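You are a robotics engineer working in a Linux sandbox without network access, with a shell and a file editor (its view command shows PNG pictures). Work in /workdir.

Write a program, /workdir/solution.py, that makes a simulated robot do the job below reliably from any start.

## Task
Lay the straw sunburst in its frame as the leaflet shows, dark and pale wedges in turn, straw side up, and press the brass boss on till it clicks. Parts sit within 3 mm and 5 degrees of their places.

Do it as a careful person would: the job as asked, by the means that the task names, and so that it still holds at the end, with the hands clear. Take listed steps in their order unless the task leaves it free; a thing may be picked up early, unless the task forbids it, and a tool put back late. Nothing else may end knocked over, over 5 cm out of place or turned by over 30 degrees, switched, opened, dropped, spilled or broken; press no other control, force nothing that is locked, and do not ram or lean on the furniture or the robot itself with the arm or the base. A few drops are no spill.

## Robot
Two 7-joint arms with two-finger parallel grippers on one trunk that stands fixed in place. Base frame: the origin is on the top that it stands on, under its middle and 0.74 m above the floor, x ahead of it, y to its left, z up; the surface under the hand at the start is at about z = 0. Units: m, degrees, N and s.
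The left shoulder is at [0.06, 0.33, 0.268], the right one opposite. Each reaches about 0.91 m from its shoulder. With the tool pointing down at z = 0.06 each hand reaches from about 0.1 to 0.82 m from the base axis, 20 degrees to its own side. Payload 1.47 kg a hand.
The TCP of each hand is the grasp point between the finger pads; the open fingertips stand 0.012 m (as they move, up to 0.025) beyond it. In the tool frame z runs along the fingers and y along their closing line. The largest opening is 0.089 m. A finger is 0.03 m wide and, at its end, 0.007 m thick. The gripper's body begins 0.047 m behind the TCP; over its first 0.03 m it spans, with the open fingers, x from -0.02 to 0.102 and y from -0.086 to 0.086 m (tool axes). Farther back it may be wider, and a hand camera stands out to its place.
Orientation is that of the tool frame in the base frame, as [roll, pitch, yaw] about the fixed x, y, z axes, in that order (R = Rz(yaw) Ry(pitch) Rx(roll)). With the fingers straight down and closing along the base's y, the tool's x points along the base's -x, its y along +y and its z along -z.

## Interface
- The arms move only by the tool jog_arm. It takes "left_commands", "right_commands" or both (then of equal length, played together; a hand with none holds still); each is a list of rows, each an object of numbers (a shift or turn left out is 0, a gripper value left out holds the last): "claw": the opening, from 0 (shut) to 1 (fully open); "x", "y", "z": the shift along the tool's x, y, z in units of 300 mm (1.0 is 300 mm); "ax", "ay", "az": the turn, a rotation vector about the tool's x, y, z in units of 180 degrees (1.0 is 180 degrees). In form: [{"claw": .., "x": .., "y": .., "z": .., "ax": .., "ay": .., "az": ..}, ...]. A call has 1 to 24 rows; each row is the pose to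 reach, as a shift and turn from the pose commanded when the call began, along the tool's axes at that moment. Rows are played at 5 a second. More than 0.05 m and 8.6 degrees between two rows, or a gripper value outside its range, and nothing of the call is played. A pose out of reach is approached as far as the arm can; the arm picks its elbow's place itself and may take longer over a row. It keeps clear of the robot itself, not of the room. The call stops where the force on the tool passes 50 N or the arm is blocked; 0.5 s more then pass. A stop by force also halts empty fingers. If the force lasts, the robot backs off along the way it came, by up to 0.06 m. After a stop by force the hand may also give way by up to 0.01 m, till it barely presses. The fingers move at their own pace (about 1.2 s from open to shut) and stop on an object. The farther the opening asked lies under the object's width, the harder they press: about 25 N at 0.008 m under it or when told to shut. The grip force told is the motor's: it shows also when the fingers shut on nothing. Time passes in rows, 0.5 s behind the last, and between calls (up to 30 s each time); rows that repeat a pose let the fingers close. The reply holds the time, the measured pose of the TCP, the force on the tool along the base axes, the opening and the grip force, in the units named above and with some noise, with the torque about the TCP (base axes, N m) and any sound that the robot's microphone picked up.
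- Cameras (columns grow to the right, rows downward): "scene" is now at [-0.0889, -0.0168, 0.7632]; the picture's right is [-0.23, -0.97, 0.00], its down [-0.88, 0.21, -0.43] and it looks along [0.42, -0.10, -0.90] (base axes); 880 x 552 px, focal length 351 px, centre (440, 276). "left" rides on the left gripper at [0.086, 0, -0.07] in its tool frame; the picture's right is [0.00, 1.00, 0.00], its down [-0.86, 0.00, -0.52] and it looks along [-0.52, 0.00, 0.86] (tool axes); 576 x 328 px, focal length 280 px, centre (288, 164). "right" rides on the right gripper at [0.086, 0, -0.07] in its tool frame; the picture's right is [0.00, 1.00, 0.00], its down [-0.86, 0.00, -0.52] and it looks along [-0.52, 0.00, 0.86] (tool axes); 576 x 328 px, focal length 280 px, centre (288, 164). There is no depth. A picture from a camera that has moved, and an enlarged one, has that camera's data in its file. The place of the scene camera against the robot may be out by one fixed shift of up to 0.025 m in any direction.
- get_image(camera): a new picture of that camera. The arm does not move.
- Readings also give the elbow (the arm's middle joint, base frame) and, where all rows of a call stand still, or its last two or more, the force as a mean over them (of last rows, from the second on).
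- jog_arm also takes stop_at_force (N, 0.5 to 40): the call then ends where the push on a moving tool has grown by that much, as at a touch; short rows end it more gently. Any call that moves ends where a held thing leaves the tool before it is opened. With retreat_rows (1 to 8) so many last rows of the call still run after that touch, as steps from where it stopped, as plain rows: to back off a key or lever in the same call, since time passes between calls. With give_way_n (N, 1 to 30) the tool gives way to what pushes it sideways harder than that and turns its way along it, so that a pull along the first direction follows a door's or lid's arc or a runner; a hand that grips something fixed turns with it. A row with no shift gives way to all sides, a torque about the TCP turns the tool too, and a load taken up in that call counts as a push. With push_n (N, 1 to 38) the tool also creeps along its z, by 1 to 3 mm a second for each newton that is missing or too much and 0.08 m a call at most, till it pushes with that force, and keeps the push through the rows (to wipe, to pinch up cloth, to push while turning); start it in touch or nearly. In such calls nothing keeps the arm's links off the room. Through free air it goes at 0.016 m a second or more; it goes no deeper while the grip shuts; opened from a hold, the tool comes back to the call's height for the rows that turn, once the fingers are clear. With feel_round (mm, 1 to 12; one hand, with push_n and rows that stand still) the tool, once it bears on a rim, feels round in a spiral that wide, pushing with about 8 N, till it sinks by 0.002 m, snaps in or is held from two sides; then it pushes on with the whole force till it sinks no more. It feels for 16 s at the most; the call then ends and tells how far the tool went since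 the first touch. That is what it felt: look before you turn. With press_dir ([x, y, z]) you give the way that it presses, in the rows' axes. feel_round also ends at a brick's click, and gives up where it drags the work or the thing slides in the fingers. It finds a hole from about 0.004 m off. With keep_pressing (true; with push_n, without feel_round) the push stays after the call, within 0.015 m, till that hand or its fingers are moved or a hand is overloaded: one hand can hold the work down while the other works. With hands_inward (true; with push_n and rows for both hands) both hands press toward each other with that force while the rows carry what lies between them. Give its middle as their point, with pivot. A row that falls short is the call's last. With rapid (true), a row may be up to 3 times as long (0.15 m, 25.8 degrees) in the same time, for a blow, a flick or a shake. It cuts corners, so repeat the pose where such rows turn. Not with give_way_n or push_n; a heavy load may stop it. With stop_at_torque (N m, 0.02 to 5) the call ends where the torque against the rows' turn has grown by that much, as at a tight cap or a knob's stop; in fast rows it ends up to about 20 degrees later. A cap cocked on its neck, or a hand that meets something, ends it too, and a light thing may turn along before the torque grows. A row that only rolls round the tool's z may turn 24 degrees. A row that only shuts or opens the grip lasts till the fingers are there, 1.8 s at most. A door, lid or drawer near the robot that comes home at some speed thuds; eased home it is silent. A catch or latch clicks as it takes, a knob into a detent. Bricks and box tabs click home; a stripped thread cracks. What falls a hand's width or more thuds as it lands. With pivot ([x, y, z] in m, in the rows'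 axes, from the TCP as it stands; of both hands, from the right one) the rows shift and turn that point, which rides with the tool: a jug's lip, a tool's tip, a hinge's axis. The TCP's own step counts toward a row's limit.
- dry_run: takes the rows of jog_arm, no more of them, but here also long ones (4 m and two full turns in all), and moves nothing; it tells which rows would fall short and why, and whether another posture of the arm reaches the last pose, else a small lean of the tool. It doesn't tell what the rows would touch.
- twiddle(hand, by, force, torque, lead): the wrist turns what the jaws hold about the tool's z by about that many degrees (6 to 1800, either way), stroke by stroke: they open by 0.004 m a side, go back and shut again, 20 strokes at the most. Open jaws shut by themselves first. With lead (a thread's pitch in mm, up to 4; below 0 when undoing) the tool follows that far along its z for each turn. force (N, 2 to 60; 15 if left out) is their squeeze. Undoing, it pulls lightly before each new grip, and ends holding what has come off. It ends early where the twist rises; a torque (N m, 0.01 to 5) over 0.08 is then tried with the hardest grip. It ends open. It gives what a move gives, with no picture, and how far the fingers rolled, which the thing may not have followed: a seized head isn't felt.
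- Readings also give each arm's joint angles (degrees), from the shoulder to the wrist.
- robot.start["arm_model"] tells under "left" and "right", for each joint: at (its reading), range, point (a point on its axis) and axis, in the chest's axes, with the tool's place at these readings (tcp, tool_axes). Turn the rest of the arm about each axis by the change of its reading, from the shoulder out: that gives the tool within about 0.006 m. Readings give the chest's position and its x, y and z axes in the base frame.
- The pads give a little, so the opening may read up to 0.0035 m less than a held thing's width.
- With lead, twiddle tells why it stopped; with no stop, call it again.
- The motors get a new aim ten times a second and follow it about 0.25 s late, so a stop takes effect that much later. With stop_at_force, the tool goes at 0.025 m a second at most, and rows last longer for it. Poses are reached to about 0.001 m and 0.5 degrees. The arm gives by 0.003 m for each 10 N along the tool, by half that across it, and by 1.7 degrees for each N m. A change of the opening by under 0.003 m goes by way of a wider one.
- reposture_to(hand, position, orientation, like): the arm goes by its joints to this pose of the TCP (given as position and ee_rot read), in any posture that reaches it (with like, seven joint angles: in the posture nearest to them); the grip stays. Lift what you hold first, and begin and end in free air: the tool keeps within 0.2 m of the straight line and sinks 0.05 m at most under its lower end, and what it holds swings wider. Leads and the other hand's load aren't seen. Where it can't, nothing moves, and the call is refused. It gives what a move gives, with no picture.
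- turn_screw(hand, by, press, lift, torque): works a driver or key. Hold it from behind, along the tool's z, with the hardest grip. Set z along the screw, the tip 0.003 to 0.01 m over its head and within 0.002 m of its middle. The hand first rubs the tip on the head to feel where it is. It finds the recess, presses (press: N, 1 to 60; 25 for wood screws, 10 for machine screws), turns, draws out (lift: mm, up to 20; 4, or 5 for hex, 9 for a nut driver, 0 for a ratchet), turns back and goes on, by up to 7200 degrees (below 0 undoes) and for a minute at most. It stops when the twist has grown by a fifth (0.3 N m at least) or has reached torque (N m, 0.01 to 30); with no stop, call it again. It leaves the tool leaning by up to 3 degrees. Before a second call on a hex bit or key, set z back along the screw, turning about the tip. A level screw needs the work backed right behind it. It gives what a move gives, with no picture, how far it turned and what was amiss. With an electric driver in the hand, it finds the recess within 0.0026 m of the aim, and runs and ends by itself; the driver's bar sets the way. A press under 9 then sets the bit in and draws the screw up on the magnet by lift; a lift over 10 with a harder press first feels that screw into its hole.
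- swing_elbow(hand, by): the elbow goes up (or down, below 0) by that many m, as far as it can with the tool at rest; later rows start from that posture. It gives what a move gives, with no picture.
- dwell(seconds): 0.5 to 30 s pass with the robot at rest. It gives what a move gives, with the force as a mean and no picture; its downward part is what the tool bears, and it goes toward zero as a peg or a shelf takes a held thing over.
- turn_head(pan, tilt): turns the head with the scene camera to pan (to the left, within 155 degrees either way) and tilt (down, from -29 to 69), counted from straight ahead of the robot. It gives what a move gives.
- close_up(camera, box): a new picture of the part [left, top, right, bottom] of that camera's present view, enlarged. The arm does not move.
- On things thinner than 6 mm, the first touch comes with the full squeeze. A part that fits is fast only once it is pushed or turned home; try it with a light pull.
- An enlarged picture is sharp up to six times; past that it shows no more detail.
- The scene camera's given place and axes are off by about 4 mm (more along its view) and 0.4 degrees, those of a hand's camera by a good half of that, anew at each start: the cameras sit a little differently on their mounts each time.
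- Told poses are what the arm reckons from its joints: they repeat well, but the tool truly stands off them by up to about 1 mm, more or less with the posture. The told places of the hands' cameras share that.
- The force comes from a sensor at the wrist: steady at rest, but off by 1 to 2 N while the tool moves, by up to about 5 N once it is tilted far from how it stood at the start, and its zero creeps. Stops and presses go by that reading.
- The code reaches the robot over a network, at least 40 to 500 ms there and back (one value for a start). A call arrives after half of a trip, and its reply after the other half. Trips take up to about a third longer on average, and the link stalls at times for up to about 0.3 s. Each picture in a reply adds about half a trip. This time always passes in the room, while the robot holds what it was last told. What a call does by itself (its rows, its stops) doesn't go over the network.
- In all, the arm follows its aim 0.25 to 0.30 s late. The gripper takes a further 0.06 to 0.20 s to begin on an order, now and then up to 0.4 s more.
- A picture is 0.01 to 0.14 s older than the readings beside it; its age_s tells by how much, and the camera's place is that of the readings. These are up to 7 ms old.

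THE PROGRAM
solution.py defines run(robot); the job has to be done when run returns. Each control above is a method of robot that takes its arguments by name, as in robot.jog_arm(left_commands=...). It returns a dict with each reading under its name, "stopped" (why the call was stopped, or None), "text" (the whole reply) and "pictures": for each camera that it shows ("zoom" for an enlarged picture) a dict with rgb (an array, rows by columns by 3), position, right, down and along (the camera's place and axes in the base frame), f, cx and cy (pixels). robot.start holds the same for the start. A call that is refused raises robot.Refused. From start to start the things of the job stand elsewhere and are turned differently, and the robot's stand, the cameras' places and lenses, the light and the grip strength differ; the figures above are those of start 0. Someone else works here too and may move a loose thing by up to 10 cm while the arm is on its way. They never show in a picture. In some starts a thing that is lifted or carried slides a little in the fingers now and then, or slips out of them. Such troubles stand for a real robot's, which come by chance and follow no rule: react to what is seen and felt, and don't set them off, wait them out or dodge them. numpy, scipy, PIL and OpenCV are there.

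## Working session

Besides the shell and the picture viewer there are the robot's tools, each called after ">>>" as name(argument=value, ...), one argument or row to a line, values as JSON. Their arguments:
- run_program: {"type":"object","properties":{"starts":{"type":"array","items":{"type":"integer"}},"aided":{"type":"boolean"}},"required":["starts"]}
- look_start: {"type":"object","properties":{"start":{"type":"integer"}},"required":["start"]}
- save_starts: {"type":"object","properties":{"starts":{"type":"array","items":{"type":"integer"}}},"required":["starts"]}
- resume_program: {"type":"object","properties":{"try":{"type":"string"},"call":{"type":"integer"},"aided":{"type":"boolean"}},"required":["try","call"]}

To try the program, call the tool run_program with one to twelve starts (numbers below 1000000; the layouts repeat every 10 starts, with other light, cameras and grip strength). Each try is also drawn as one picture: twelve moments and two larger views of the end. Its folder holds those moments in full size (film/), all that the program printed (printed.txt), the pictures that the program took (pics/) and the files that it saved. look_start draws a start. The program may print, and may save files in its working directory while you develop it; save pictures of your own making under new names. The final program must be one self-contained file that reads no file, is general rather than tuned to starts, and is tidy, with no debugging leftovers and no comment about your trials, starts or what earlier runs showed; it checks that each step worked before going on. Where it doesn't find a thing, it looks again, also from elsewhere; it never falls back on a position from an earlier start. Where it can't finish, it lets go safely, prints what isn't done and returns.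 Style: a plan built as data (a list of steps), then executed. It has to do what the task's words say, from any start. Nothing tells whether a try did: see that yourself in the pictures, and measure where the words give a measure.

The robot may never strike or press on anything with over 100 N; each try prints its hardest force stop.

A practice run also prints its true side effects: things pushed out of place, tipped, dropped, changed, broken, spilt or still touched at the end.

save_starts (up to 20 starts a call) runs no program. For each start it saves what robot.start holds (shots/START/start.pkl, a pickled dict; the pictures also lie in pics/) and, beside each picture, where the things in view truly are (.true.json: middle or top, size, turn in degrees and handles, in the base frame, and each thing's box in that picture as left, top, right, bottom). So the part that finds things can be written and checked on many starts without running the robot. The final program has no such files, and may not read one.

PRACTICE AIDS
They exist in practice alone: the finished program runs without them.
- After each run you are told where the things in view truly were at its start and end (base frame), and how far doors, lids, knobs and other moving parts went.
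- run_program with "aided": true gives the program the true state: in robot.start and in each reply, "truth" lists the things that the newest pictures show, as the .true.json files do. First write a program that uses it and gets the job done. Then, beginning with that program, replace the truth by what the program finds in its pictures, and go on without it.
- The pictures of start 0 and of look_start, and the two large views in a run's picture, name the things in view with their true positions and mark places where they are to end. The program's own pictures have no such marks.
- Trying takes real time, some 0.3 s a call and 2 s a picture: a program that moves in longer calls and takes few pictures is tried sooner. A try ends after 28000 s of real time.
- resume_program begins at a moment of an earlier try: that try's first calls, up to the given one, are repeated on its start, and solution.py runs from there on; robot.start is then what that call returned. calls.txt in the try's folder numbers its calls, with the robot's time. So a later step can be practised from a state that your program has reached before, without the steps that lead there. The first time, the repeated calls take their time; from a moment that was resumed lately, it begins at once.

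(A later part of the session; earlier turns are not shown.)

```bash
cd /workdir && ls && wc -l src/*.py && cat src/a_head.py src/b_geom.py
```

```text
__pycache__
ba_frame.py
ba_wedge.py
build.sh
dev.py
devtail.py
exp1.py
exp2.py
exp3.py
exp4.py
exp5.py
exp6.py
exphelp.py
kin0.py
lib0.py
pics
runs
shots
solution.py
src
start0
t1.py
t2.py
t3.py
t4.py
t5.py
tmp
tools.py
   17 src/a_head.py
  244 src/b_geom.py
  224 src/c_vision.py
  182 src/d_find.py
  211 src/e_arm.py
   80 src/f_grip.py
  598 src/g_job.py
 1556 total
"""Lay the straw sunburst in its frame and press the brass boss on.

The job is a list of steps (PLAN, at the end of this file) in the leaflet's order. Each part is
found in the pictures, measured again in the fingers against its cell, set down by touch and
checked afterwards. Lengths are in metres and angles in degrees unless a name says otherwise.
"""
from contextlib import suppress
from dataclasses import dataclass
from functools import cache

import cv2
import numpy as np
from scipy.ndimage import map_coordinates
from scipy.optimize import least_squares
from scipy.spatial import ConvexHull
from scipy.spatial.transform import Rotation


# ---------------------------------------------------------------------------------------------
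# Poses (4 x 4 matrices)
# ---------------------------------------------------------------------------------------------

def pose(x=0.0, y=0.0, z=0.0, yaw=0.0):
    """A level pose."""
    c, s = np.cos(np.radians(yaw)), np.sin(np.radians(yaw))
    return np.array([[c, -s, 0, x], [s, c, 0, y], [0, 0, 1, z], [0, 0, 0, 1.0]])


def motion(step):
    """The pose made of a shift step[:3] and a rotation vector step[3:]."""
    result = np.eye(4)
    result[:3, :3] = Rotation.from_rotvec(step[3:], degrees=True).as_matrix()
    result[:3, 3] = step[:3]
    return result


def step_between(a, b):
    """The shift and rotation vector, along a's axes, that lead from pose a to pose b."""
    delta = inverse(a) @ b
    return np.r_[delta[:3, 3], Rotation.from_matrix(delta[:3, :3]).as_rotvec(degrees=True)]


def inverse(place):
    return np.linalg.inv(place)


def carried(place, points):
    """Points given in a pose's axes, in the outer axes."""
    return np.asarray(points) @ place[:3, :3].T + place[:3, 3]


def yaw_of(place):
    return np.degrees(np.arctan2(place[1, 0], place[0, 0]))


def tilt_of(place):
    return np.degrees(np.arccos(min(1.0, abs(place[2, 2]))))


def apart(a, b):
    """The level distance between two poses."""
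    return np.linalg.norm(a[:2, 3] - b[:2, 3])


def wrapped(angle):
    return (angle + 180.0) % 360.0 - 180.0


def unit(vectors):
    vectors = np.asarray(vectors, float)
    return vectors / np.maximum(np.linalg.norm(vectors, axis=-1, keepdims=True), 1e-12)


# ---------------------------------------------------------------------------------------------
# The kit: convex solids with the rough colours of their faces
# ---------------------------------------------------------------------------------------------

UNKNOWN = (np.nan,) * 3
TABLE_COLOUR = (100, 76, 56)


class Solid:
    """A convex body: its corners, face planes, face colours and sharp edges."""

    def __init__(self, corners, top=UNKNOWN, side=UNKNOWN, sharp=20.0):
        self.corners = np.asarray(corners, float)
        hull = ConvexHull(self.corners)
        _, first = np.unique(np.round(hull.equations, 5) + 0.0, axis=0, return_index=True)
        self.planes = hull.equations[first]
        self.colours = np.where(self.planes[:, 2:3] > 0.5, top, side).astype(float)
        edges = {}
        for face, neighbours in enumerate(hull.neighbors):
            for k, other in enumerate(neighbours):
                normals = hull.equations[[face, other], :3]
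                if normals[0] @ normals[1] < np.cos(np.radians(sharp)):
                    edges[tuple(sorted(np.delete(hull.simplices[face], k)))] = True
        self.edges = self.corners[np.array(list(edges))]

    def entry(self, eye, rays):
        """Where rays from an eye (in the solid's axes) enter it: distance and face colour."""
        slopes = rays @ self.planes[:, :3].T
        slopes[np.abs(slopes) < 1e-9] = 1e-9
        reach = -(self.planes[:, :3] @ eye + self.planes[:, 3]) / slopes
        front = np.where(slopes < 0, reach, -np.inf)
        enter, leave = front.max(1), np.where(slopes > 0, reach, np.inf).min(1)
        return np.where((enter < leave) & (enter > 0), enter, np.inf), self.colours[front.argmax(1)]

    def gaps(self, place, points):
        """About how far each of some points lies outside the solid when it has a pose."""
        normals = self.planes[:, :3] @ place[:3, :3].T
        return ((points - place[:3, 3]) @ normals.T + self.planes[:, 3]).max(-1)


def prism(outline, low, high, *colours):
    return Solid([(x, y, z) for z in (low, high) for x, y in outline], *colours)


def rectangle(x0, x1, y0, y1):
    return np.array([(x0, y0), (x1, y0), (x1, y1), (x0, y1)])


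def circle(radius, count=24):
    angles = np.arange(count) * 2 * np.pi / count
    return radius * np.c_[np.cos(angles), np.sin(angles)]


def dotted(outline, spacing):
    """Points all round an outline."""
    sides = np.roll(outline, -1, axis=0) - outline
    counts = np.ceil(np.linalg.norm(sides, axis=1) / spacing).astype(int)
    return np.vstack([corner + np.outer(np.arange(count) / count, side)
                      for corner, side, count in zip(outline, sides, counts)])


def stacked(points, *heights):
    """Copies of level points at some heights."""
    return np.vstack([np.c_[points, np.full(len(points), z)] for z in heights])


def whole(solids, place=np.eye(4)):
    """A scene, a list of (solid, pose), in which all solids share one pose."""
    return [(solid, place) for solid in solids]


def moved(scene, place):
    return [(solid, place @ local) for solid, local in scene]


def room_for(points, scene):
    """How far a set of points (or each of several sets) stays off a scene."""
    return np.min([solid.gaps(place, points).min(-1) for solid, place in scene], axis=0)


# The frame's axes: origin on the table under the hub, x across the frame and away from the robot.
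HALF_X, HALF_Y, RIM_WIDTH = 0.085, 0.130, 0.012
FLOOR, RIB_TOP, RIM_TOP, HUB_TOP, PIN_TOP = 0.009, 0.0128, 0.018, 0.028, 0.036
HUB_RADIUS = 0.0213
BOSS_RADIUS, BOSS_WALL, BOSS_HEIGHT = 0.027, 0.010, 0.017

# The ribs part the long sides into five and the short sides into three. Cell k lies between ribs
# k and k + 1, counted to the left from the middle of the far side; even cells take pale wedges.
RIB_ENDS = np.array([(HALF_X, HALF_Y * k / 5) for k in (-1, 1, 3, 5)]
                    + [(HALF_X / 3, HALF_Y), (-HALF_X / 3, HALF_Y)]
                    + [(-HALF_X, HALF_Y * k / 5) for k in (5, 3)])
RIB_ENDS = np.vstack([RIB_ENDS, -RIB_ENDS])


def frame_solids():
    wood, wall, brass = (118, 70, 42), (62, 35, 18), (125, 90, 15)
    out_x, out_y = HALF_X + RIM_WIDTH, HALF_Y + RIM_WIDTH
    solids = [prism(rectangle(-HALF_X, HALF_X, -HALF_Y, HALF_Y), 0, FLOOR, (225, 190, 150), wall),
              prism(circle(HUB_RADIUS), FLOOR, HUB_TOP, wood, wall),
              prism(circle(0.004, 8), HUB_TOP, PIN_TOP)]
    for s in (1, -1):
        solids += [prism(s * rectangle(HALF_X, out_x, -out_y, out_y), 0, RIM_TOP, wood, wall),
                   prism(s * rectangle(-HALF_X, HALF_X, HALF_Y, out_y), 0, RIM_TOP, wood, wall)]
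        solids += [prism(s * rectangle(0.090, 0.122, y - 0.014, y + 0.014), 0, 0.023)
                   for y in (-0.088, 0.088)]
    section = [(-0.001, FLOOR), (0.001, FLOOR), (-0.001, FLOOR + 0.002), (0.001, FLOOR + 0.002),
               (0.0, FLOOR + 0.0035)]
    for end in RIB_ENDS:
        along = unit(end)
        across = np.array([-along[1], along[0]])
        solids.append(Solid([(*(point + across * y), z) for point in (along * HUB_RADIUS, end)
                             for y, z in section], brass, brass))
    return solids


class Shape:
    """The wedge of one cell. Its origin is under its centre of mass, x toward its wide end."""

    RIB_GAP, RIM_GAP, TIP_RADIUS = 0.0015, 0.0006, 0.0225

    def __init__(self, cell):
        first, second = RIB_ENDS[cell], RIB_ENDS[(cell + 1) % 16]
        right, left, rim = unit(first), unit(second), unit(second - first)
        middle = unit(right + left)
        outward = np.array([rim[1], -rim[0]])
        lines = [((right[1], -right[0]), -self.RIB_GAP), (outward, outward @ first - self.RIM_GAP),
                 ((-left[1], left[0]), -self.RIB_GAP), (-middle, -self.TIP_RADIUS)]
        corners = np.array([np.linalg.solve([lines[k - 1][0], lines[k][0]],
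                                            [lines[k - 1][1], lines[k][1]]) for k in range(4)])
        moments = cv2.moments(corners.astype(np.float32) * 1000)
        centre = np.array([moments["m10"], moments["m01"]]) / moments["m00"] / 1000
        self.seat = pose(*centre, FLOOR, np.degrees(np.arctan2(middle[1], middle[0])))
        self.outline = carried(inverse(self.seat), np.c_[corners, np.zeros(4)])[:, :2]
        self.taper = 2 * np.tan(np.arccos(right @ middle))
        self.pale = cell % 2 == 0
        self.height = 0.018 if self.pale else 0.010
        self.finger_height = 0.0115 if self.pale else 0.0045
        colours = ((125, 195, 190), (35, 95, 95)) if self.pale else ((12, 72, 86), (6, 25, 30))
        self.solid = prism(self.outline, 0, self.height, *colours)
        self.name = f"{'pale' if self.pale else 'dark'} wedge {cell}"

    def sides_at(self, x):
        """The y of the right and of the left side at some x."""
        return [np.interp(x, *self.outline[list(ends)].T) for ends in ((0, 1), (3, 2))]


class Boss:
    """The brass boss: a short cylinder under a low dome."""

    name, outline, height, finger_height = "brass boss", circle(BOSS_RADIUS), BOSS_WALL, 0.0025
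    solid = Solid([(x, y, z) for radius, z in ((BOSS_RADIUS, 0), (BOSS_RADIUS, BOSS_WALL), (0.020, 0.0135),
                                               (0.008, BOSS_HEIGHT)) for x, y in circle(radius, 36)],
                  (170, 125, 10), (150, 105, 5))


BOSS = Boss()
FRAME_SOLIDS = frame_solids()
SHAPES = [Shape(cell) for cell in range(8)]

# The leaflet leans back from its front edge, whose middle is its origin; the wall is behind it.
LEAFLET_HALF = 0.21
LEAFLET = Solid([(x, y, z) for x, z in ((0, 0), (0.147, 0.265), (0.193, 0)) for y in (-LEAFLET_HALF, LEAFLET_HALF)],
                side=(195, 190, 175))
WALL = prism(rectangle(0.21, 0.5, -1.5, 1.5), 0, 1.0)


def shape_for(cell):
    """Opposite cells take wedges of the same shape."""
    return SHAPES[cell % 8]


def seat_of(cell):
    """The pose, in the frame's axes, of the wedge that lies in a cell."""
    return pose(yaw=180.0 * (cell // 8)) @ shape_for(cell).seat


def tip_length(opening):
    """How far the fingertips stand beyond the TCP: the fingers swing on parallel links."""
    return np.sqrt(0.055 ** 2 - (0.0355 - (0.089 - opening) / 2) ** 2) - 0.030


def finger_solids(opening):
    """Both fingers with a little margin, in the tool's axes."""
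    tip, inner = tip_length(opening), opening / 2 - 0.001
    levels = [(tip + 0.001, 0.0165, 0.010), (tip - 0.020, 0.0175, 0.017), (tip - 0.065, 0.020, 0.032)]
    return [Solid([(x, s * y, z) for z, half, thick in levels for x in (-half, half)
                   for y in (inner, inner + thick)]) for s in (1, -1)]
```

```bash
cd /workdir && cat src/c_vision.py
```

```text
# ---------------------------------------------------------------------------------------------
# Pictures, and fitting solids to the edges in them
# ---------------------------------------------------------------------------------------------

def linear(colours):
    return (colours / 255) ** 2.2


def sampled(image, pixels):
    where = [pixels[..., 1] - 0.5, pixels[..., 0] - 0.5]
    return np.stack([map_coordinates(image[:, :, c], where, order=1, mode="nearest") for c in range(3)], -1)


class Picture:
    """A picture with its camera. `fingers` are the (solid, pose) pairs that ride in front of it."""

    def __init__(self, data, mount=np.eye(4), tool=None, opening=None):
        self.rgb = np.asarray(data["rgb"])[:, :, :3].astype(np.float32)
        self.smooth = cv2.GaussianBlur(self.rgb, (0, 0), 0.7)
        self.light = cv2.GaussianBlur(linear(self.rgb), (0, 0), 0.7)
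        self.focal, self.centre = float(data["f"]), np.array([data["cx"], data["cy"]], float)
        self.size = np.array(self.rgb.shape[1::-1])
        self.told = np.eye(4)
        axes = np.array([data["right"], data["down"], data["along"]], float).T
        self.told[:3, :3] = Rotation.from_matrix(axes).as_matrix()
        self.told[:3, 3] = data["position"]
        self.camera = self.told @ mount
        self.tool = tool
        self.fingers = [] if tool is None else [(solid, tool) for solid in finger_solids(opening)]

    @property
    def eye(self):
        return self.camera[:3, 3]

    def project(self, points, camera=None):
        camera = self.camera if camera is None else camera
        local = (np.asarray(points) - camera[:3, 3]) @ camera[:3, :3]
        return self.centre + self.focal * local[..., :2] / np.maximum(local[..., 2:], 1e-3)

    def rays(self, pixels):
        flat = (np.asarray(pixels, float) - self.centre) / self.focal
        return unit(np.concatenate([flat, np.ones_like(flat[..., :1])], -1) @ self.camera[:3, :3].T)

    def on_level(self, pixels, z):
        """The points at height z that some pixels show."""
        rays = self.rays(pixels)
        return self.eye + rays * (z - self.eye[2]) / np.minimum(rays[..., 2:], -1e-3)

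    def inside(self, pixels, margin=0.0):
        return np.all((pixels >= margin) & (pixels <= self.size - margin), axis=-1)

    def expected(self, scene, pixels):
        """The distance and rough colour of what a scene, the fingers and the table show at pixels."""
        rays = self.rays(pixels)
        depth = -self.eye[2] / np.minimum(rays[:, 2], -1e-6)
        colour = np.tile(np.array(TABLE_COLOUR, float), (len(rays), 1))
        for solid, place in scene + self.fingers:
            box = self.project(carried(place, solid.corners))
            near = np.flatnonzero(np.all((pixels >= box.min(0) - 1) & (pixels <= box.max(0) + 1), 1))
            if len(near):
                distance, faces = solid.entry(carried(inverse(place), self.eye), rays[near] @ place[:3, :3])
                closer = distance < depth[near]
                depth[near[closer]], colour[near[closer]] = distance[closer], faces[closer]
        return depth, colour

    def silhouette(self, solid, place):
        """The outline, in pixels, of a solid at a pose."""
        return cv2.convexHull(self.project(carried(place, solid.corners)).astype(np.float32))[:, 0]

    def cover(self, scene, grow=0):
        """A mask of the pixels that a scene's solids cover."""
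        mask = np.zeros(self.rgb.shape[:2], np.uint8)
        for solid, place in scene:
            fill(mask, self.silhouette(solid, place))
        return grown(mask, grow)


def fill(mask, outline):
    cv2.fillConvexPoly(mask, np.round(np.clip(outline - 0.5, -8000, 8000) * 16).astype(np.int32), 1, shift=4)
    return mask


def grown(mask, pixels):
    kernel = cv2.getStructuringElement(cv2.MORPH_ELLIPSE, (2 * pixels + 1,) * 2)
    return cv2.dilate(mask.astype(np.uint8), kernel) > 0


@dataclass
class Matches:
    """Points on a model's edges, and where one picture shows those edges."""
    picture: Picture
    points: np.ndarray
    normals: np.ndarray
    pixels: np.ndarray
    sought: int

    def errors(self, shift=np.eye(4), camera=None):
        shown = self.picture.project(carried(shift, self.points), camera)
        return ((shown - self.pixels) * self.normals).sum(1)


# These weights give more than zero for the straw and less for wood and brass: one set for colours
# as they are stored, one for linear light.
TEAL, TEAL_LIGHT = unit((-2.0, 1.0, 1.0)), unit((-0.55, 0.3, 0.7))


def edge_points(picture, model):
    """Points along a model's edges that fall in a picture, and the edges' normals there."""
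    points, normals = [np.zeros((0, 3))], [np.zeros((0, 2))]
    for solid, place in model:
        edges = carried(place, solid.edges)
        for (a, b), (pa, pb) in zip(edges, picture.project(edges)):
            length = np.linalg.norm(pb - pa)
            if 3.0 < length < 5000.0:
                count = int(np.ceil(length / 5.0))
                points.append(a + np.outer((np.arange(count) + 0.5) / count, b - a))
                normals.append(np.tile([pb[1] - pa[1], pa[0] - pb[0]] / length, (count, 1)))
    points, normals = np.vstack(points), np.vstack(normals)
    keep = picture.inside(picture.project(points), 4.0)
    return points[keep], normals[keep]


def match_edges(picture, model, rest, reach):
    """Look, within `reach` pixels, for each edge of a model that should show a clear contrast."""
    points, normals = edge_points(picture, model)
    pixels = picture.project(points)
    beside = np.vstack([pixels + normals * offset for offset in (-0.3, 0.3, -1.6, 1.6)])
    depth, colour = picture.expected(model + rest, beside)
    depth, colour = depth.reshape(4, -1), colour.reshape(4, -1, 3)
    visible = np.abs(depth[:2] - np.linalg.norm(points - picture.eye, axis=1)).min(0) < 0.0015
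    # Where straw meets anything else, the tint tells the two apart whatever the shading.
    tint = colour @ TEAL
    by_tint = (tint[0] * tint[1] < 0) & (tint[:2] * tint[2:] > 0).all(0) & (tint[:2].max(0) > 25)
    by_colour = ((np.linalg.norm(colour[3] - colour[2], axis=1) > 70)
                 & (np.linalg.norm(colour[:2] - colour[2:], axis=2).max(0) < 65))
    keep = visible & np.isfinite(colour).all((0, 2)) & (by_tint | by_colour)
    points, normals, pixels, by_tint = points[keep], normals[keep], pixels[keep], by_tint[keep, None]
    before, behind = colour[2:, keep]

    steps = np.arange(-reach - 1.5, reach + 1.51, 0.5)
    line = pixels[:, None] + normals[:, None] * steps[:, None]
    along = normals[:, None, ::-1] * (1.5, -1.5)

    def slopes(image, contrast, tint):
        profile = sum(sampled(image, line + along * k) for k in (-1, 0, 1)) / 3
        slope = profile[:, 2:] - profile[:, :-2]
        contrast = np.where(by_tint, np.outer(contrast @ tint, tint), contrast)
        return slope, np.einsum("ijk,ik->ij", slope, unit(contrast)), np.linalg.norm(contrast, axis=1)

    slope, rise, contrast = slopes(picture.smooth, behind - before, TEAL)
    rise *= np.clip(rise / np.maximum(np.linalg.norm(slope, axis=2), 1e-6) + by_tint, 0, 1)
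    peak = (rise[:, 2:-2] >= rise[:, 1:-3]) & (rise[:, 2:-2] > rise[:, 3:-1])
    merit = peak * rise[:, 2:-2] * (1 - 0.6 * (steps[3:-3] / reach) ** 2)
    found = merit.max(1, initial=0) > 0.045 * contrast

    # The lens blurs light, so only in linear light does the steepest slope lie on the edge itself.
    _, rise, _ = slopes(picture.light, linear(behind) - linear(before), TEAL_LIGHT)
    rows, near = np.arange(len(points)), merit.argmax(1)[:, None] + (1, 2, 3)
    best = near[rows, rise[rows[:, None], near].argmax(1)]
    low, top, high = (rise[rows, best + k] for k in (-1, 0, 1))
    offset = steps[best + 1] + np.clip(0.25 * (low - high) / np.minimum(low - 2 * top + high, -1e-9), -0.5, 0.5)
    return Matches(picture, points[found], normals[found], (pixels + normals * offset[:, None])[found], len(points))


@dataclass
class Fit:
    """A fitted pose; `support` is the share of the sought edge points that lie within a pixel."""
    place: np.ndarray
    support: float
    count: int


LEVEL = (0.02, 0.02, 1e-6, 1e-3, 1e-3, 20.0)


def tempered(errors, scale):
    """Errors, with those far beyond `scale` counting for little."""
    return np.sign(errors) * scale * np.sqrt(np.log1p((errors / scale) ** 2))


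def fit_pose(pictures, body, guess, rest=(), spread=LEVEL, reaches=(8, 5, 3, 2)):
    """Move a body, a list of (solid, pose in the body's axes), till its edges lie on the pictures'.

    `spread` says how far the guess may be off along and about each of its axes.
    """
    spread, step = np.array(spread), np.zeros(6)
    for reach in reaches:
        place = guess @ motion(step * spread)
        model = moved(body, place)
        matches = [match_edges(picture, model, list(rest), reach) for picture in pictures]
        back, scale = inverse(place), max(0.4, reach / 5)

        def errors(values):
            shift = guess @ motion(values * spread) @ back
            return np.concatenate([m.errors(shift) for m in matches])

        step = least_squares(lambda v: np.r_[tempered(errors(v), scale), v], step, max_nfev=15).x
    count = int((np.abs(errors(step)) < 1.0).sum())
    return Fit(guess @ motion(step * spread), count / max(1, sum(m.sought for m in matches)), count)


def calibrate(pictures, body, frame, mount):
    """The frame's pose and the hand camera's true place on its mount, from views all round."""
    spread = np.array(LEVEL + (0.003,) * 3 + (0.3,) * 3)
    values = np.zeros(12)
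    for reach in (7, 4, 3, 2):
        step = values * spread
        place = frame @ motion(step[:6])
        for picture in pictures:
            picture.camera = picture.told @ mount @ motion(step[6:])
        model = moved(body, place)
        matches = [match_edges(picture, model, [], reach) for picture in pictures]

        def errors(trial):
            shift = frame @ motion(trial[:6] * spread[:6]) @ inverse(place)
            offset = mount @ motion(trial[6:] * spread[6:])
            return np.concatenate([m.errors(shift, m.picture.told @ offset) for m in matches])

        values = least_squares(lambda v: np.r_[tempered(errors(v), 0.7) / 10, v], values, max_nfev=15).x
    step, count = values * spread, int((np.abs(errors(values)) < 1.0).sum())
    fit = Fit(frame @ motion(step[:6]), count / max(1, sum(m.sought for m in matches)), count)
    return fit, mount @ motion(step[6:])
```

```bash
cd /workdir && cat src/d_find.py src/e_arm.py
```

```text
# ---------------------------------------------------------------------------------------------
# Finding the parts, the frame and the leaflet
# ---------------------------------------------------------------------------------------------

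def straw_mask(picture):
    r, g, b = picture.smooth.transpose(2, 0, 1)
    return (g - r > 0.14 * g + 4) & (b - r > 0.10 * b + 4) & (b < 1.55 * g)


def brass_mask(picture):
    r, g, b = picture.smooth.transpose(2, 0, 1)
    yellow = (g - b > 0.62 * g + 4) & (g > 0.60 * r) & (g < 1.1 * r)
    rib = int(0.0018 * picture.focal / picture.eye[2])
    return grown(~grown(~yellow, rib), rib)


def mask_for(picture, shape):
    return brass_mask(picture) if shape is BOSS else straw_mask(picture)


def wood_mask(picture):
    r, g, b = picture.smooth.transpose(2, 0, 1)
    return (r > 1.12 * b + 2) & (r > 1.05 * g)


def glare_mask(picture):
    r, g, b = picture.smooth.transpose(2, 0, 1)
    return (np.minimum(r, b) > 150) & (r < 1.12 * b)


@dataclass(eq=False)
class Sighting:
    """A loose part. `doubt` is about how far its outline may be from the true one."""
    shape: object
    place: np.ndarray
    doubt: float

    @property
    def scene(self):
        return [(self.shape.solid, self.place)]

    def overlaps(self, other):
        outline = carried(self.place, stacked(dotted(self.shape.outline, 0.005), 0.005))
        return apart(self.place, other.place) < 0.02 or room_for(outline, other.scene) < -0.003


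class OutlineMatcher:
    """Lays outlines of level parts over a colour mask."""

    CAP, HIDDEN = 0.004, 0.002

    def __init__(self, picture, mask, hidden):
        self.picture, self.hidden = picture, hidden
        border = grown(mask, 1) & ~mask & ~hidden
        distance = cv2.distanceTransform((~border).astype(np.uint8), cv2.DIST_L2, cv2.DIST_MASK_PRECISE)
        self.distance = np.where(mask, 0.5 - distance, 0.5 + distance)

    def misfits(self, shape, level, trials):
        """The misfit of a shape at each trial (x, y, yaw)."""
        corners = shape.outline[:, 0] + 1j * shape.outline[:, 1]
        sides = np.roll(corners, -1) - corners
        counts = np.ceil(np.abs(sides) / 0.008).astype(int)
        points = np.concatenate([c + s * (np.arange(n) + 0.5) / n for c, s, n in zip(corners, sides, counts)])
        turn = np.exp(1j * np.radians(trials[:, 2:]))
        points = points * turn + trials[:, :1] + 1j * trials[:, 1:2]
        outward = -1j * np.repeat(sides, counts) * turn
        facing = (outward.conj() * (complex(*self.picture.eye[:2]) - points)).real > 0
        points = np.stack([points.real, points.imag, level + ~facing * shape.height], -1)
        pixels = self.picture.project(points)
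        where = [pixels[..., 1] - 0.5, pixels[..., 0] - 0.5]
        size = np.linalg.norm(points[:, :1] - self.picture.eye, axis=-1) / self.picture.focal
        off = np.minimum(np.abs(map_coordinates(self.distance, where, order=1)) * size, self.CAP)
        unseen = map_coordinates(self.hidden, where, order=0, cval=True)
        return np.where(unseen, self.HIDDEN, off).mean(1)

    def best(self, shape, level, spots):
        """The best fit of a shape with its middle at or near one of some spots."""
        yaws = [0.0] if shape is BOSS else np.arange(0.0, 360.0, 8.0)
        trials = np.array([(x, y, yaw) for x, y in spots for yaw in yaws])
        trials = trials[np.argsort(self.misfits(shape, level, trials))[:6]]
        moves = np.array(np.meshgrid(*[(0, -1, 1)] * 3)).reshape(3, -1).T * (0.003, 0.003, 3.0)
        for size in (1.0, 1.0, 1.0, 0.5, 0.5, 0.25, 0.25):
            around = trials[:, None] + moves * size
            misfit = self.misfits(shape, level, around.reshape(-1, 3)).reshape(len(trials), -1)
            trials = around[np.arange(len(trials)), misfit.argmin(1)]
        x, y, yaw = trials[misfit.min(1).argmin()]
        pixel = np.linalg.norm(self.picture.eye - (x, y, level)) / self.picture.focal
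        return Sighting(shape, pose(x, y, level, yaw), misfit.min() + 0.4 * pixel)


def find_parts(picture, shapes, ignore, levels_at):
    """The parts of some shapes (wedges, or the boss) in a picture, but for what `ignore` covers.

    levels_at(point) gives the heights at which a part may lie there.
    """
    covered = picture.cover(ignore + picture.fingers, 2)
    mask = mask_for(picture, shapes[0]) & ~covered
    matcher = OutlineMatcher(picture, mask, covered | (grown(glare_mask(picture), 2) & ~mask))
    wood = wood_mask(picture)
    found, left = [], mask.copy()
    count, labels = cv2.connectedComponents(mask.astype(np.uint8))
    for label in range(1, count):
        blob = labels == label
        ring = grown(blob, 5) & ~grown(blob, 2) & ~matcher.hidden
        if (ring & wood).sum() <= 0.5 * ring.sum():
            continue
        for _ in range(3):
            points = picture.on_level(np.argwhere(blob & left)[:, ::-1] + 0.5, 0.007)
            area = (np.linalg.norm(points - picture.eye, axis=1) ** 2).sum() / picture.focal ** 2
            if not 0.0004 < area < 0.014 or len(points) < 12:
                break
            middle = points.mean(0)
            spots = np.vstack([np.unique(np.round(points[:, :2] / 0.008), axis=0) * 0.008, middle[:2]])
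            spots = spots[np.argsort(np.linalg.norm(spots - middle[:2], axis=1))[:25 if area < 0.005 else 200]]
            best = min((matcher.best(shape, level, spots) for shape in shapes for level in levels_at(middle)),
                       key=lambda sighting: sighting.doubt)
            inside = picture.cover(best.scene) & ~matcher.hidden
            if (inside & left).sum() <= 0.6 * inside.sum():
                break
            left &= ~grown(inside, 2)
            found.append(best)
    return found


def is_gone(picture, part, ignore):
    """Whether a picture shows bare wood where a part lay."""
    if not picture.inside(picture.project(carried(part.place, part.shape.solid.corners))).all():
        return False
    outline = picture.cover(part.scene)
    bare = wood_mask(picture) & ~mask_for(picture, part.shape) & ~picture.cover(ignore + picture.fingers, 2)
    return (outline & bare).sum() > 0.7 * outline.sum()


MAP_STEP = 0.004
MAP_X, MAP_Y = np.meshgrid(np.arange(0.0, 0.9, MAP_STEP), np.arange(-0.8, 0.8, MAP_STEP), indexing="ij")


def best_places(picture, level, borders, yaws):
    """The poses, best first, at which a level figure is brighter inside than outside all its borders.

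    Each border is a line from one point to another, with the inside on its left.
    """
    pixels = picture.project(np.stack([MAP_X, MAP_Y, np.full_like(MAP_X, level)], -1))
    view = np.log(sampled(picture.smooth, pixels).mean(-1) + 20).astype(np.float32)
    span = np.ceil(np.abs(borders).max() * 1.5 / MAP_STEP)
    u, v = np.meshgrid(*[np.arange(-span, span + 1) * MAP_STEP] * 2, indexing="ij")
    results = []
    for yaw in yaws:
        scores = []
        for (ax, ay), (bx, by) in borders:
            line = complex(bx - ax, by - ay)
            local = ((u + 1j * v) * np.exp(-1j * np.radians(yaw)) - complex(ax, ay)) * abs(line) / line
            strip = (local.real > 0) & (local.real < abs(line)) & (np.abs(local.imag) < 0.016)
            inner, outer = strip & (local.imag > 0), strip & (local.imag <= 0)
            scores.append(cv2.filter2D(view, -1, np.float32(inner / inner.sum() - outer / outer.sum())))
        score = np.min(scores, axis=0)
        spot = np.unravel_index(score.argmax(), score.shape)
        results.append((score[spot], pose(MAP_X[spot], MAP_Y[spot], 0, yaw)))
    return [place for _, place in sorted(results, key=lambda result: -result[0])]


def find_body(picture, solids, guesses, lift):
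    """The best fit from some guesses, or None. The camera's height may be off by `lift`."""
    spread = (0.02, 0.02, lift, 1e-3, 1e-3, 10.0)
    fit = max((fit_pose([picture], whole(solids), guess, spread=spread, reaches=(10, 6, 4, 3, 2))
               for guess in guesses), key=lambda fit: fit.count)
    return fit.place if fit.support > 0.55 and fit.count > 40 else None


def find_frame(picture, lift=1e-6):
    """The empty frame, by its light floor within a dark rim."""
    corners = rectangle(-HALF_X, HALF_X, -HALF_Y, HALF_Y)
    borders = list(zip(corners, np.roll(corners, -1, axis=0)))
    return find_body(picture, FRAME_SOLIDS, best_places(picture, FLOOR, borders, range(-90, 90, 4))[:3], lift)


def find_leaflet(picture):
    """The leaflet, by its white lower margin on the dark table."""
    corners = [(0.02, LEAFLET_HALF), (0, LEAFLET_HALF), (0, 0), (0, -LEAFLET_HALF), (0.02, -LEAFLET_HALF)]
    borders = list(zip(corners, corners[1:]))
    return find_body(picture, [LEAFLET], best_places(picture, 0.0, borders, range(-42, 43, 3))[:4], 0.002)


# ---------------------------------------------------------------------------------------------
# The arms
# ---------------------------------------------------------------------------------------------

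FULL_OPENING = 0.089
DOWN = np.diag([1.0, -1.0, -1.0, 1.0])
POLE = whole([prism(rectangle(-0.06, 0.09, -0.035, 0.035), 0.07, 0.13), prism(circle(0.055, 12), 0, 0.8)])
ARM_FOOT = prism(circle(0.066, 12), 0, 0.30)
TURNING_PLACES = [(x, y) for x in np.arange(0.25, 0.56, 0.05) for y in np.arange(-0.65, 0.66, 0.05)]


class Trouble(Exception):
    """Something didn't go as planned; the step may be tried again."""


def hand_at(x, y, z, heading):
    """A tool pose with the fingers down and the camera standing out toward `heading`."""
    return pose(x, y, z, heading) @ DOWN


def raised(place, by):
    return pose(z=by) @ place


def at_height(place, z):
    return raised(place, z - place[2, 3])


def finger_points(opening):
    """Points on the ends of both fingers, in the tool's axes."""
    layers = ((0.0, 0.0075), (0.008, 0.0075), (0.016, 0.012), (0.030, 0.014))
    return np.vstack([stacked(dotted(rectangle(-0.015, 0.015, opening / 2, opening / 2 + thick) * (1, s), 0.003),
                              tip_length(opening) - up) for up, thick in layers for s in (1, -1)])


def hand_points(opening):
    """Points on the whole hand with its camera and wrist, in the tool's axes."""
    knuckle, finger = max(0.06, 0.042 + opening / 2), opening / 2 + 0.012
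    return np.vstack([stacked(dotted(rectangle(-0.016, 0.016, -finger, finger), 0.02), 0.025, -0.01),
                      stacked(dotted(rectangle(-0.022, 0.022, -knuckle, knuckle), 0.03), -0.047, -0.08),
                      stacked(dotted(rectangle(-0.022, 0.104, -0.05, 0.05), 0.03), -0.047, -0.08),
                      stacked(dotted(rectangle(-0.042, 0.104, -0.05, 0.05), 0.03), -0.09, -0.13),
                      stacked(circle(0.055, 12), -0.17, -0.21, -0.25, -0.30)])


def swept(a, b, turn):
    """Poses that lead straight from a to b while turning so far about the vertical."""
    count = int(abs(turn) // 80) + 1
    lean = step_between(pose(yaw=turn) @ a, b) * (0, 0, 0, 1, 1, 1)
    poses = []
    for share in np.arange(1, count + 1) / count:
        place = pose(yaw=turn * share) @ a @ motion(lean * share)
        place[:3, 3] = a[:3, 3] + (b[:3, 3] - a[:3, 3]) * share
        poses.append(place)
    return poses


def in_steps(poses, pace):
    """The way through some poses, cut into rows of at most `pace` metres and 8 degrees."""
    way = []
    for a, b in zip(poses, poses[1:]):
        step = step_between(a, b)
        count = int(max(np.linalg.norm(step[:3]) / pace, np.linalg.norm(step[3:]) / 8.0)) + 1
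        way += [a @ motion(step * k / count) for k in range(1, count + 1)]
    return way


class Arm:
    """One arm with its gripper and camera."""

    REST = hand_at(0.34, 0.0, 0.30, 0.0)
    REST_POSTURE = np.array([0.0, -27.0, 0.0, 131.0, 0.0, 76.0, 0.0])

    def __init__(self, robot, side):
        self.robot, self.side, self.reading = robot, side, robot.start
        self.sign = 1 if side == "right" else -1
        self.base = pose(*np.add(robot.start["chest position"], robot.start["arm_model"][side]["point"][0])[:2])
        self.mount, self.frame = np.eye(4), None
        self.parked, self.heard = False, ""

    def read(self, name):
        return np.array(self.reading[f"{self.side}_{name}"], float)

    @property
    def tool(self):
        place = np.eye(4)
        place[:3, :3] = Rotation.from_euler("xyz", self.read("ee_rot"), degrees=True).as_matrix()
        place[:3, 3] = self.read("position")
        return place

    @property
    def opening(self):
        return float(self.read("opening"))

    def look(self):
        data = self.robot.get_image(camera=self.side)["pictures"][self.side]
        return Picture(data, self.mount, self.tool, self.opening)

    # -- Planning

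    def bearing(self, place):
        """The direction in which a pose lies from the arm's base."""
        x, y = place[:2, 3] - self.base[:2, 3]
        return np.degrees(np.arctan2(y, x))

    def twist(self, tool):
        """About the angle that the last joint has at a tool pose."""
        return wrapped(self.bearing(tool) - yaw_of(tool))

    def may_reach(self, tool):
        """A quick guess, ahead of a dry run."""
        return 0.19 < apart(tool @ pose(z=-0.27), self.base) < 0.82 and abs(self.twist(tool)) < 168

    def route(self, goal, points, obstacles, start=None):
        """Poses that take some points on the tool to a goal clear of obstacles, or None."""
        if start is None:
            start = self.tool
            wound = 360 * round((self.sign * self.read("joint angles")[6] - self.twist(start)) / 360)
        else:
            wound = 0
        turn = self.bearing(goal) - self.bearing(start) + self.twist(start) + wound - self.twist(goal)

        def margins(poses):
            poses = np.array(poses)
            cloud = points @ poses[:, :3, :3].transpose(0, 2, 1) + poses[:, None, :3, 3]
            wrist = np.linalg.norm(poses[:, :2, 3] - 0.27 * poses[:, :2, 2] - self.base[:2, 3], axis=1)
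            return np.array([wrist - 0.21] + [room_for(cloud, [obstacle]) for obstacle in obstacles]).T

        def ways():
            yield swept(start, goal, turn)
            ends, height = np.array([start[:2, 3], goal[:2, 3]]), (start[2, 3] + goal[2, 3]) / 2
            for spot in sorted(TURNING_PLACES, key=lambda spot: np.linalg.norm(ends - spot, axis=1).sum()):
                before, after = start.copy(), goal.copy()
                before[:3, 3] = after[:3, 3] = (*spot, height)
                yield [before] + swept(before, after, turn) + [goal]

        needed = np.minimum(margins([start, goal]).min(0) - 0.003, 0.025)
        return next((way for way in ways() if (margins(in_steps([start] + way, 0.03)) >= needed).all()), None)

    def can_follow(self, poses, opening):
        try:
            return "every row is in reach" in self.robot.dry_run(**self.rows(poses, opening))["text"]
        except self.robot.Refused:
            return False

    # -- Moving

    def rows(self, poses, opening):
        rows = []
        for target in poses:
            step = step_between(self.tool, target) / ([0.3] * 3 + [180.0] * 3)
            rows.append(dict(zip(("x", "y", "z", "ax", "ay", "az"), step.tolist())))
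            if opening is not None:
                rows[-1]["claw"] = float(np.clip(opening / FULL_OPENING, 0.0, 1.0))
        return {f"{self.side}_commands": rows}

    def play(self, poses, opening=None, **options):
        """Run through up to 24 poses; returns why the call was stopped, or None."""
        try:
            self.reading = self.robot.jog_arm(**self.rows(poses, opening), **options)
        except self.robot.Refused as refusal:
            raise Trouble(f"a move was refused ({refusal})") from refusal
        self.heard += "".join(line for line in self.reading["text"].splitlines() if line.startswith("heard"))
        return self.reading["stopped"]

    def move(self, poses, opening=None, pace=0.04, **options):
        """Go through some poses, or raise Trouble."""
        way = in_steps([self.tool] + poses, pace)
        for first in range(0, len(way), 20):
            part = way[first:first + 20]
            stop = self.play(part, opening, **options)
            if stop or np.linalg.norm(self.tool[:3, 3] - part[-1][:3, 3]) > 0.006:
                raise Trouble(f"the {self.side} arm stopped short ({stop})")

    def settle(self, target):
        """Go to a pose close by, as exactly as the motors can."""
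        for _ in range(3):
            self.move([target], pace=0.006)
            error = step_between(self.tool, target)
            if np.linalg.norm(error[:2]) < 0.0003 and abs(error[5]) < 0.25:
                return

    def feel_down(self, target, pace=0.001, force=3.0):
        """Go down toward a pose till something is touched; returns how far above it the tool ends."""
        way = in_steps([self.tool, target], pace)
        for first in range(0, len(way), 24):
            if self.play(way[first:first + 24], stop_at_force=force):
                break
        return self.tool[2, 3] - target[2, 3]

    def set_opening(self, opening):
        self.play([self.tool] * 2, opening)

    def rest(self, bearing=0.0):
        """Take up the plain posture, high up and facing along a bearing."""
        target = self.base @ pose(yaw=bearing) @ self.REST
        try:
            self.reading = self.robot.reposture_to(
                hand=self.side, position=target[:3, 3].tolist(),
                orientation=Rotation.from_matrix(target[:3, :3]).as_euler("xyz", degrees=True).tolist(),
                like=[self.sign * bearing, *self.REST_POSTURE[1:].tolist()])
        except self.robot.Refused as refusal:
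            raise Trouble(f"the {self.side} arm can't take up its plain posture ({refusal})") from refusal
        self.parked = bearing != 0.0

    @property
    def askew(self):
        """Whether the elbow has drifted far to one side."""
        return np.abs(self.read("joint angles")[[2, 4]]).max() > 45.0
```

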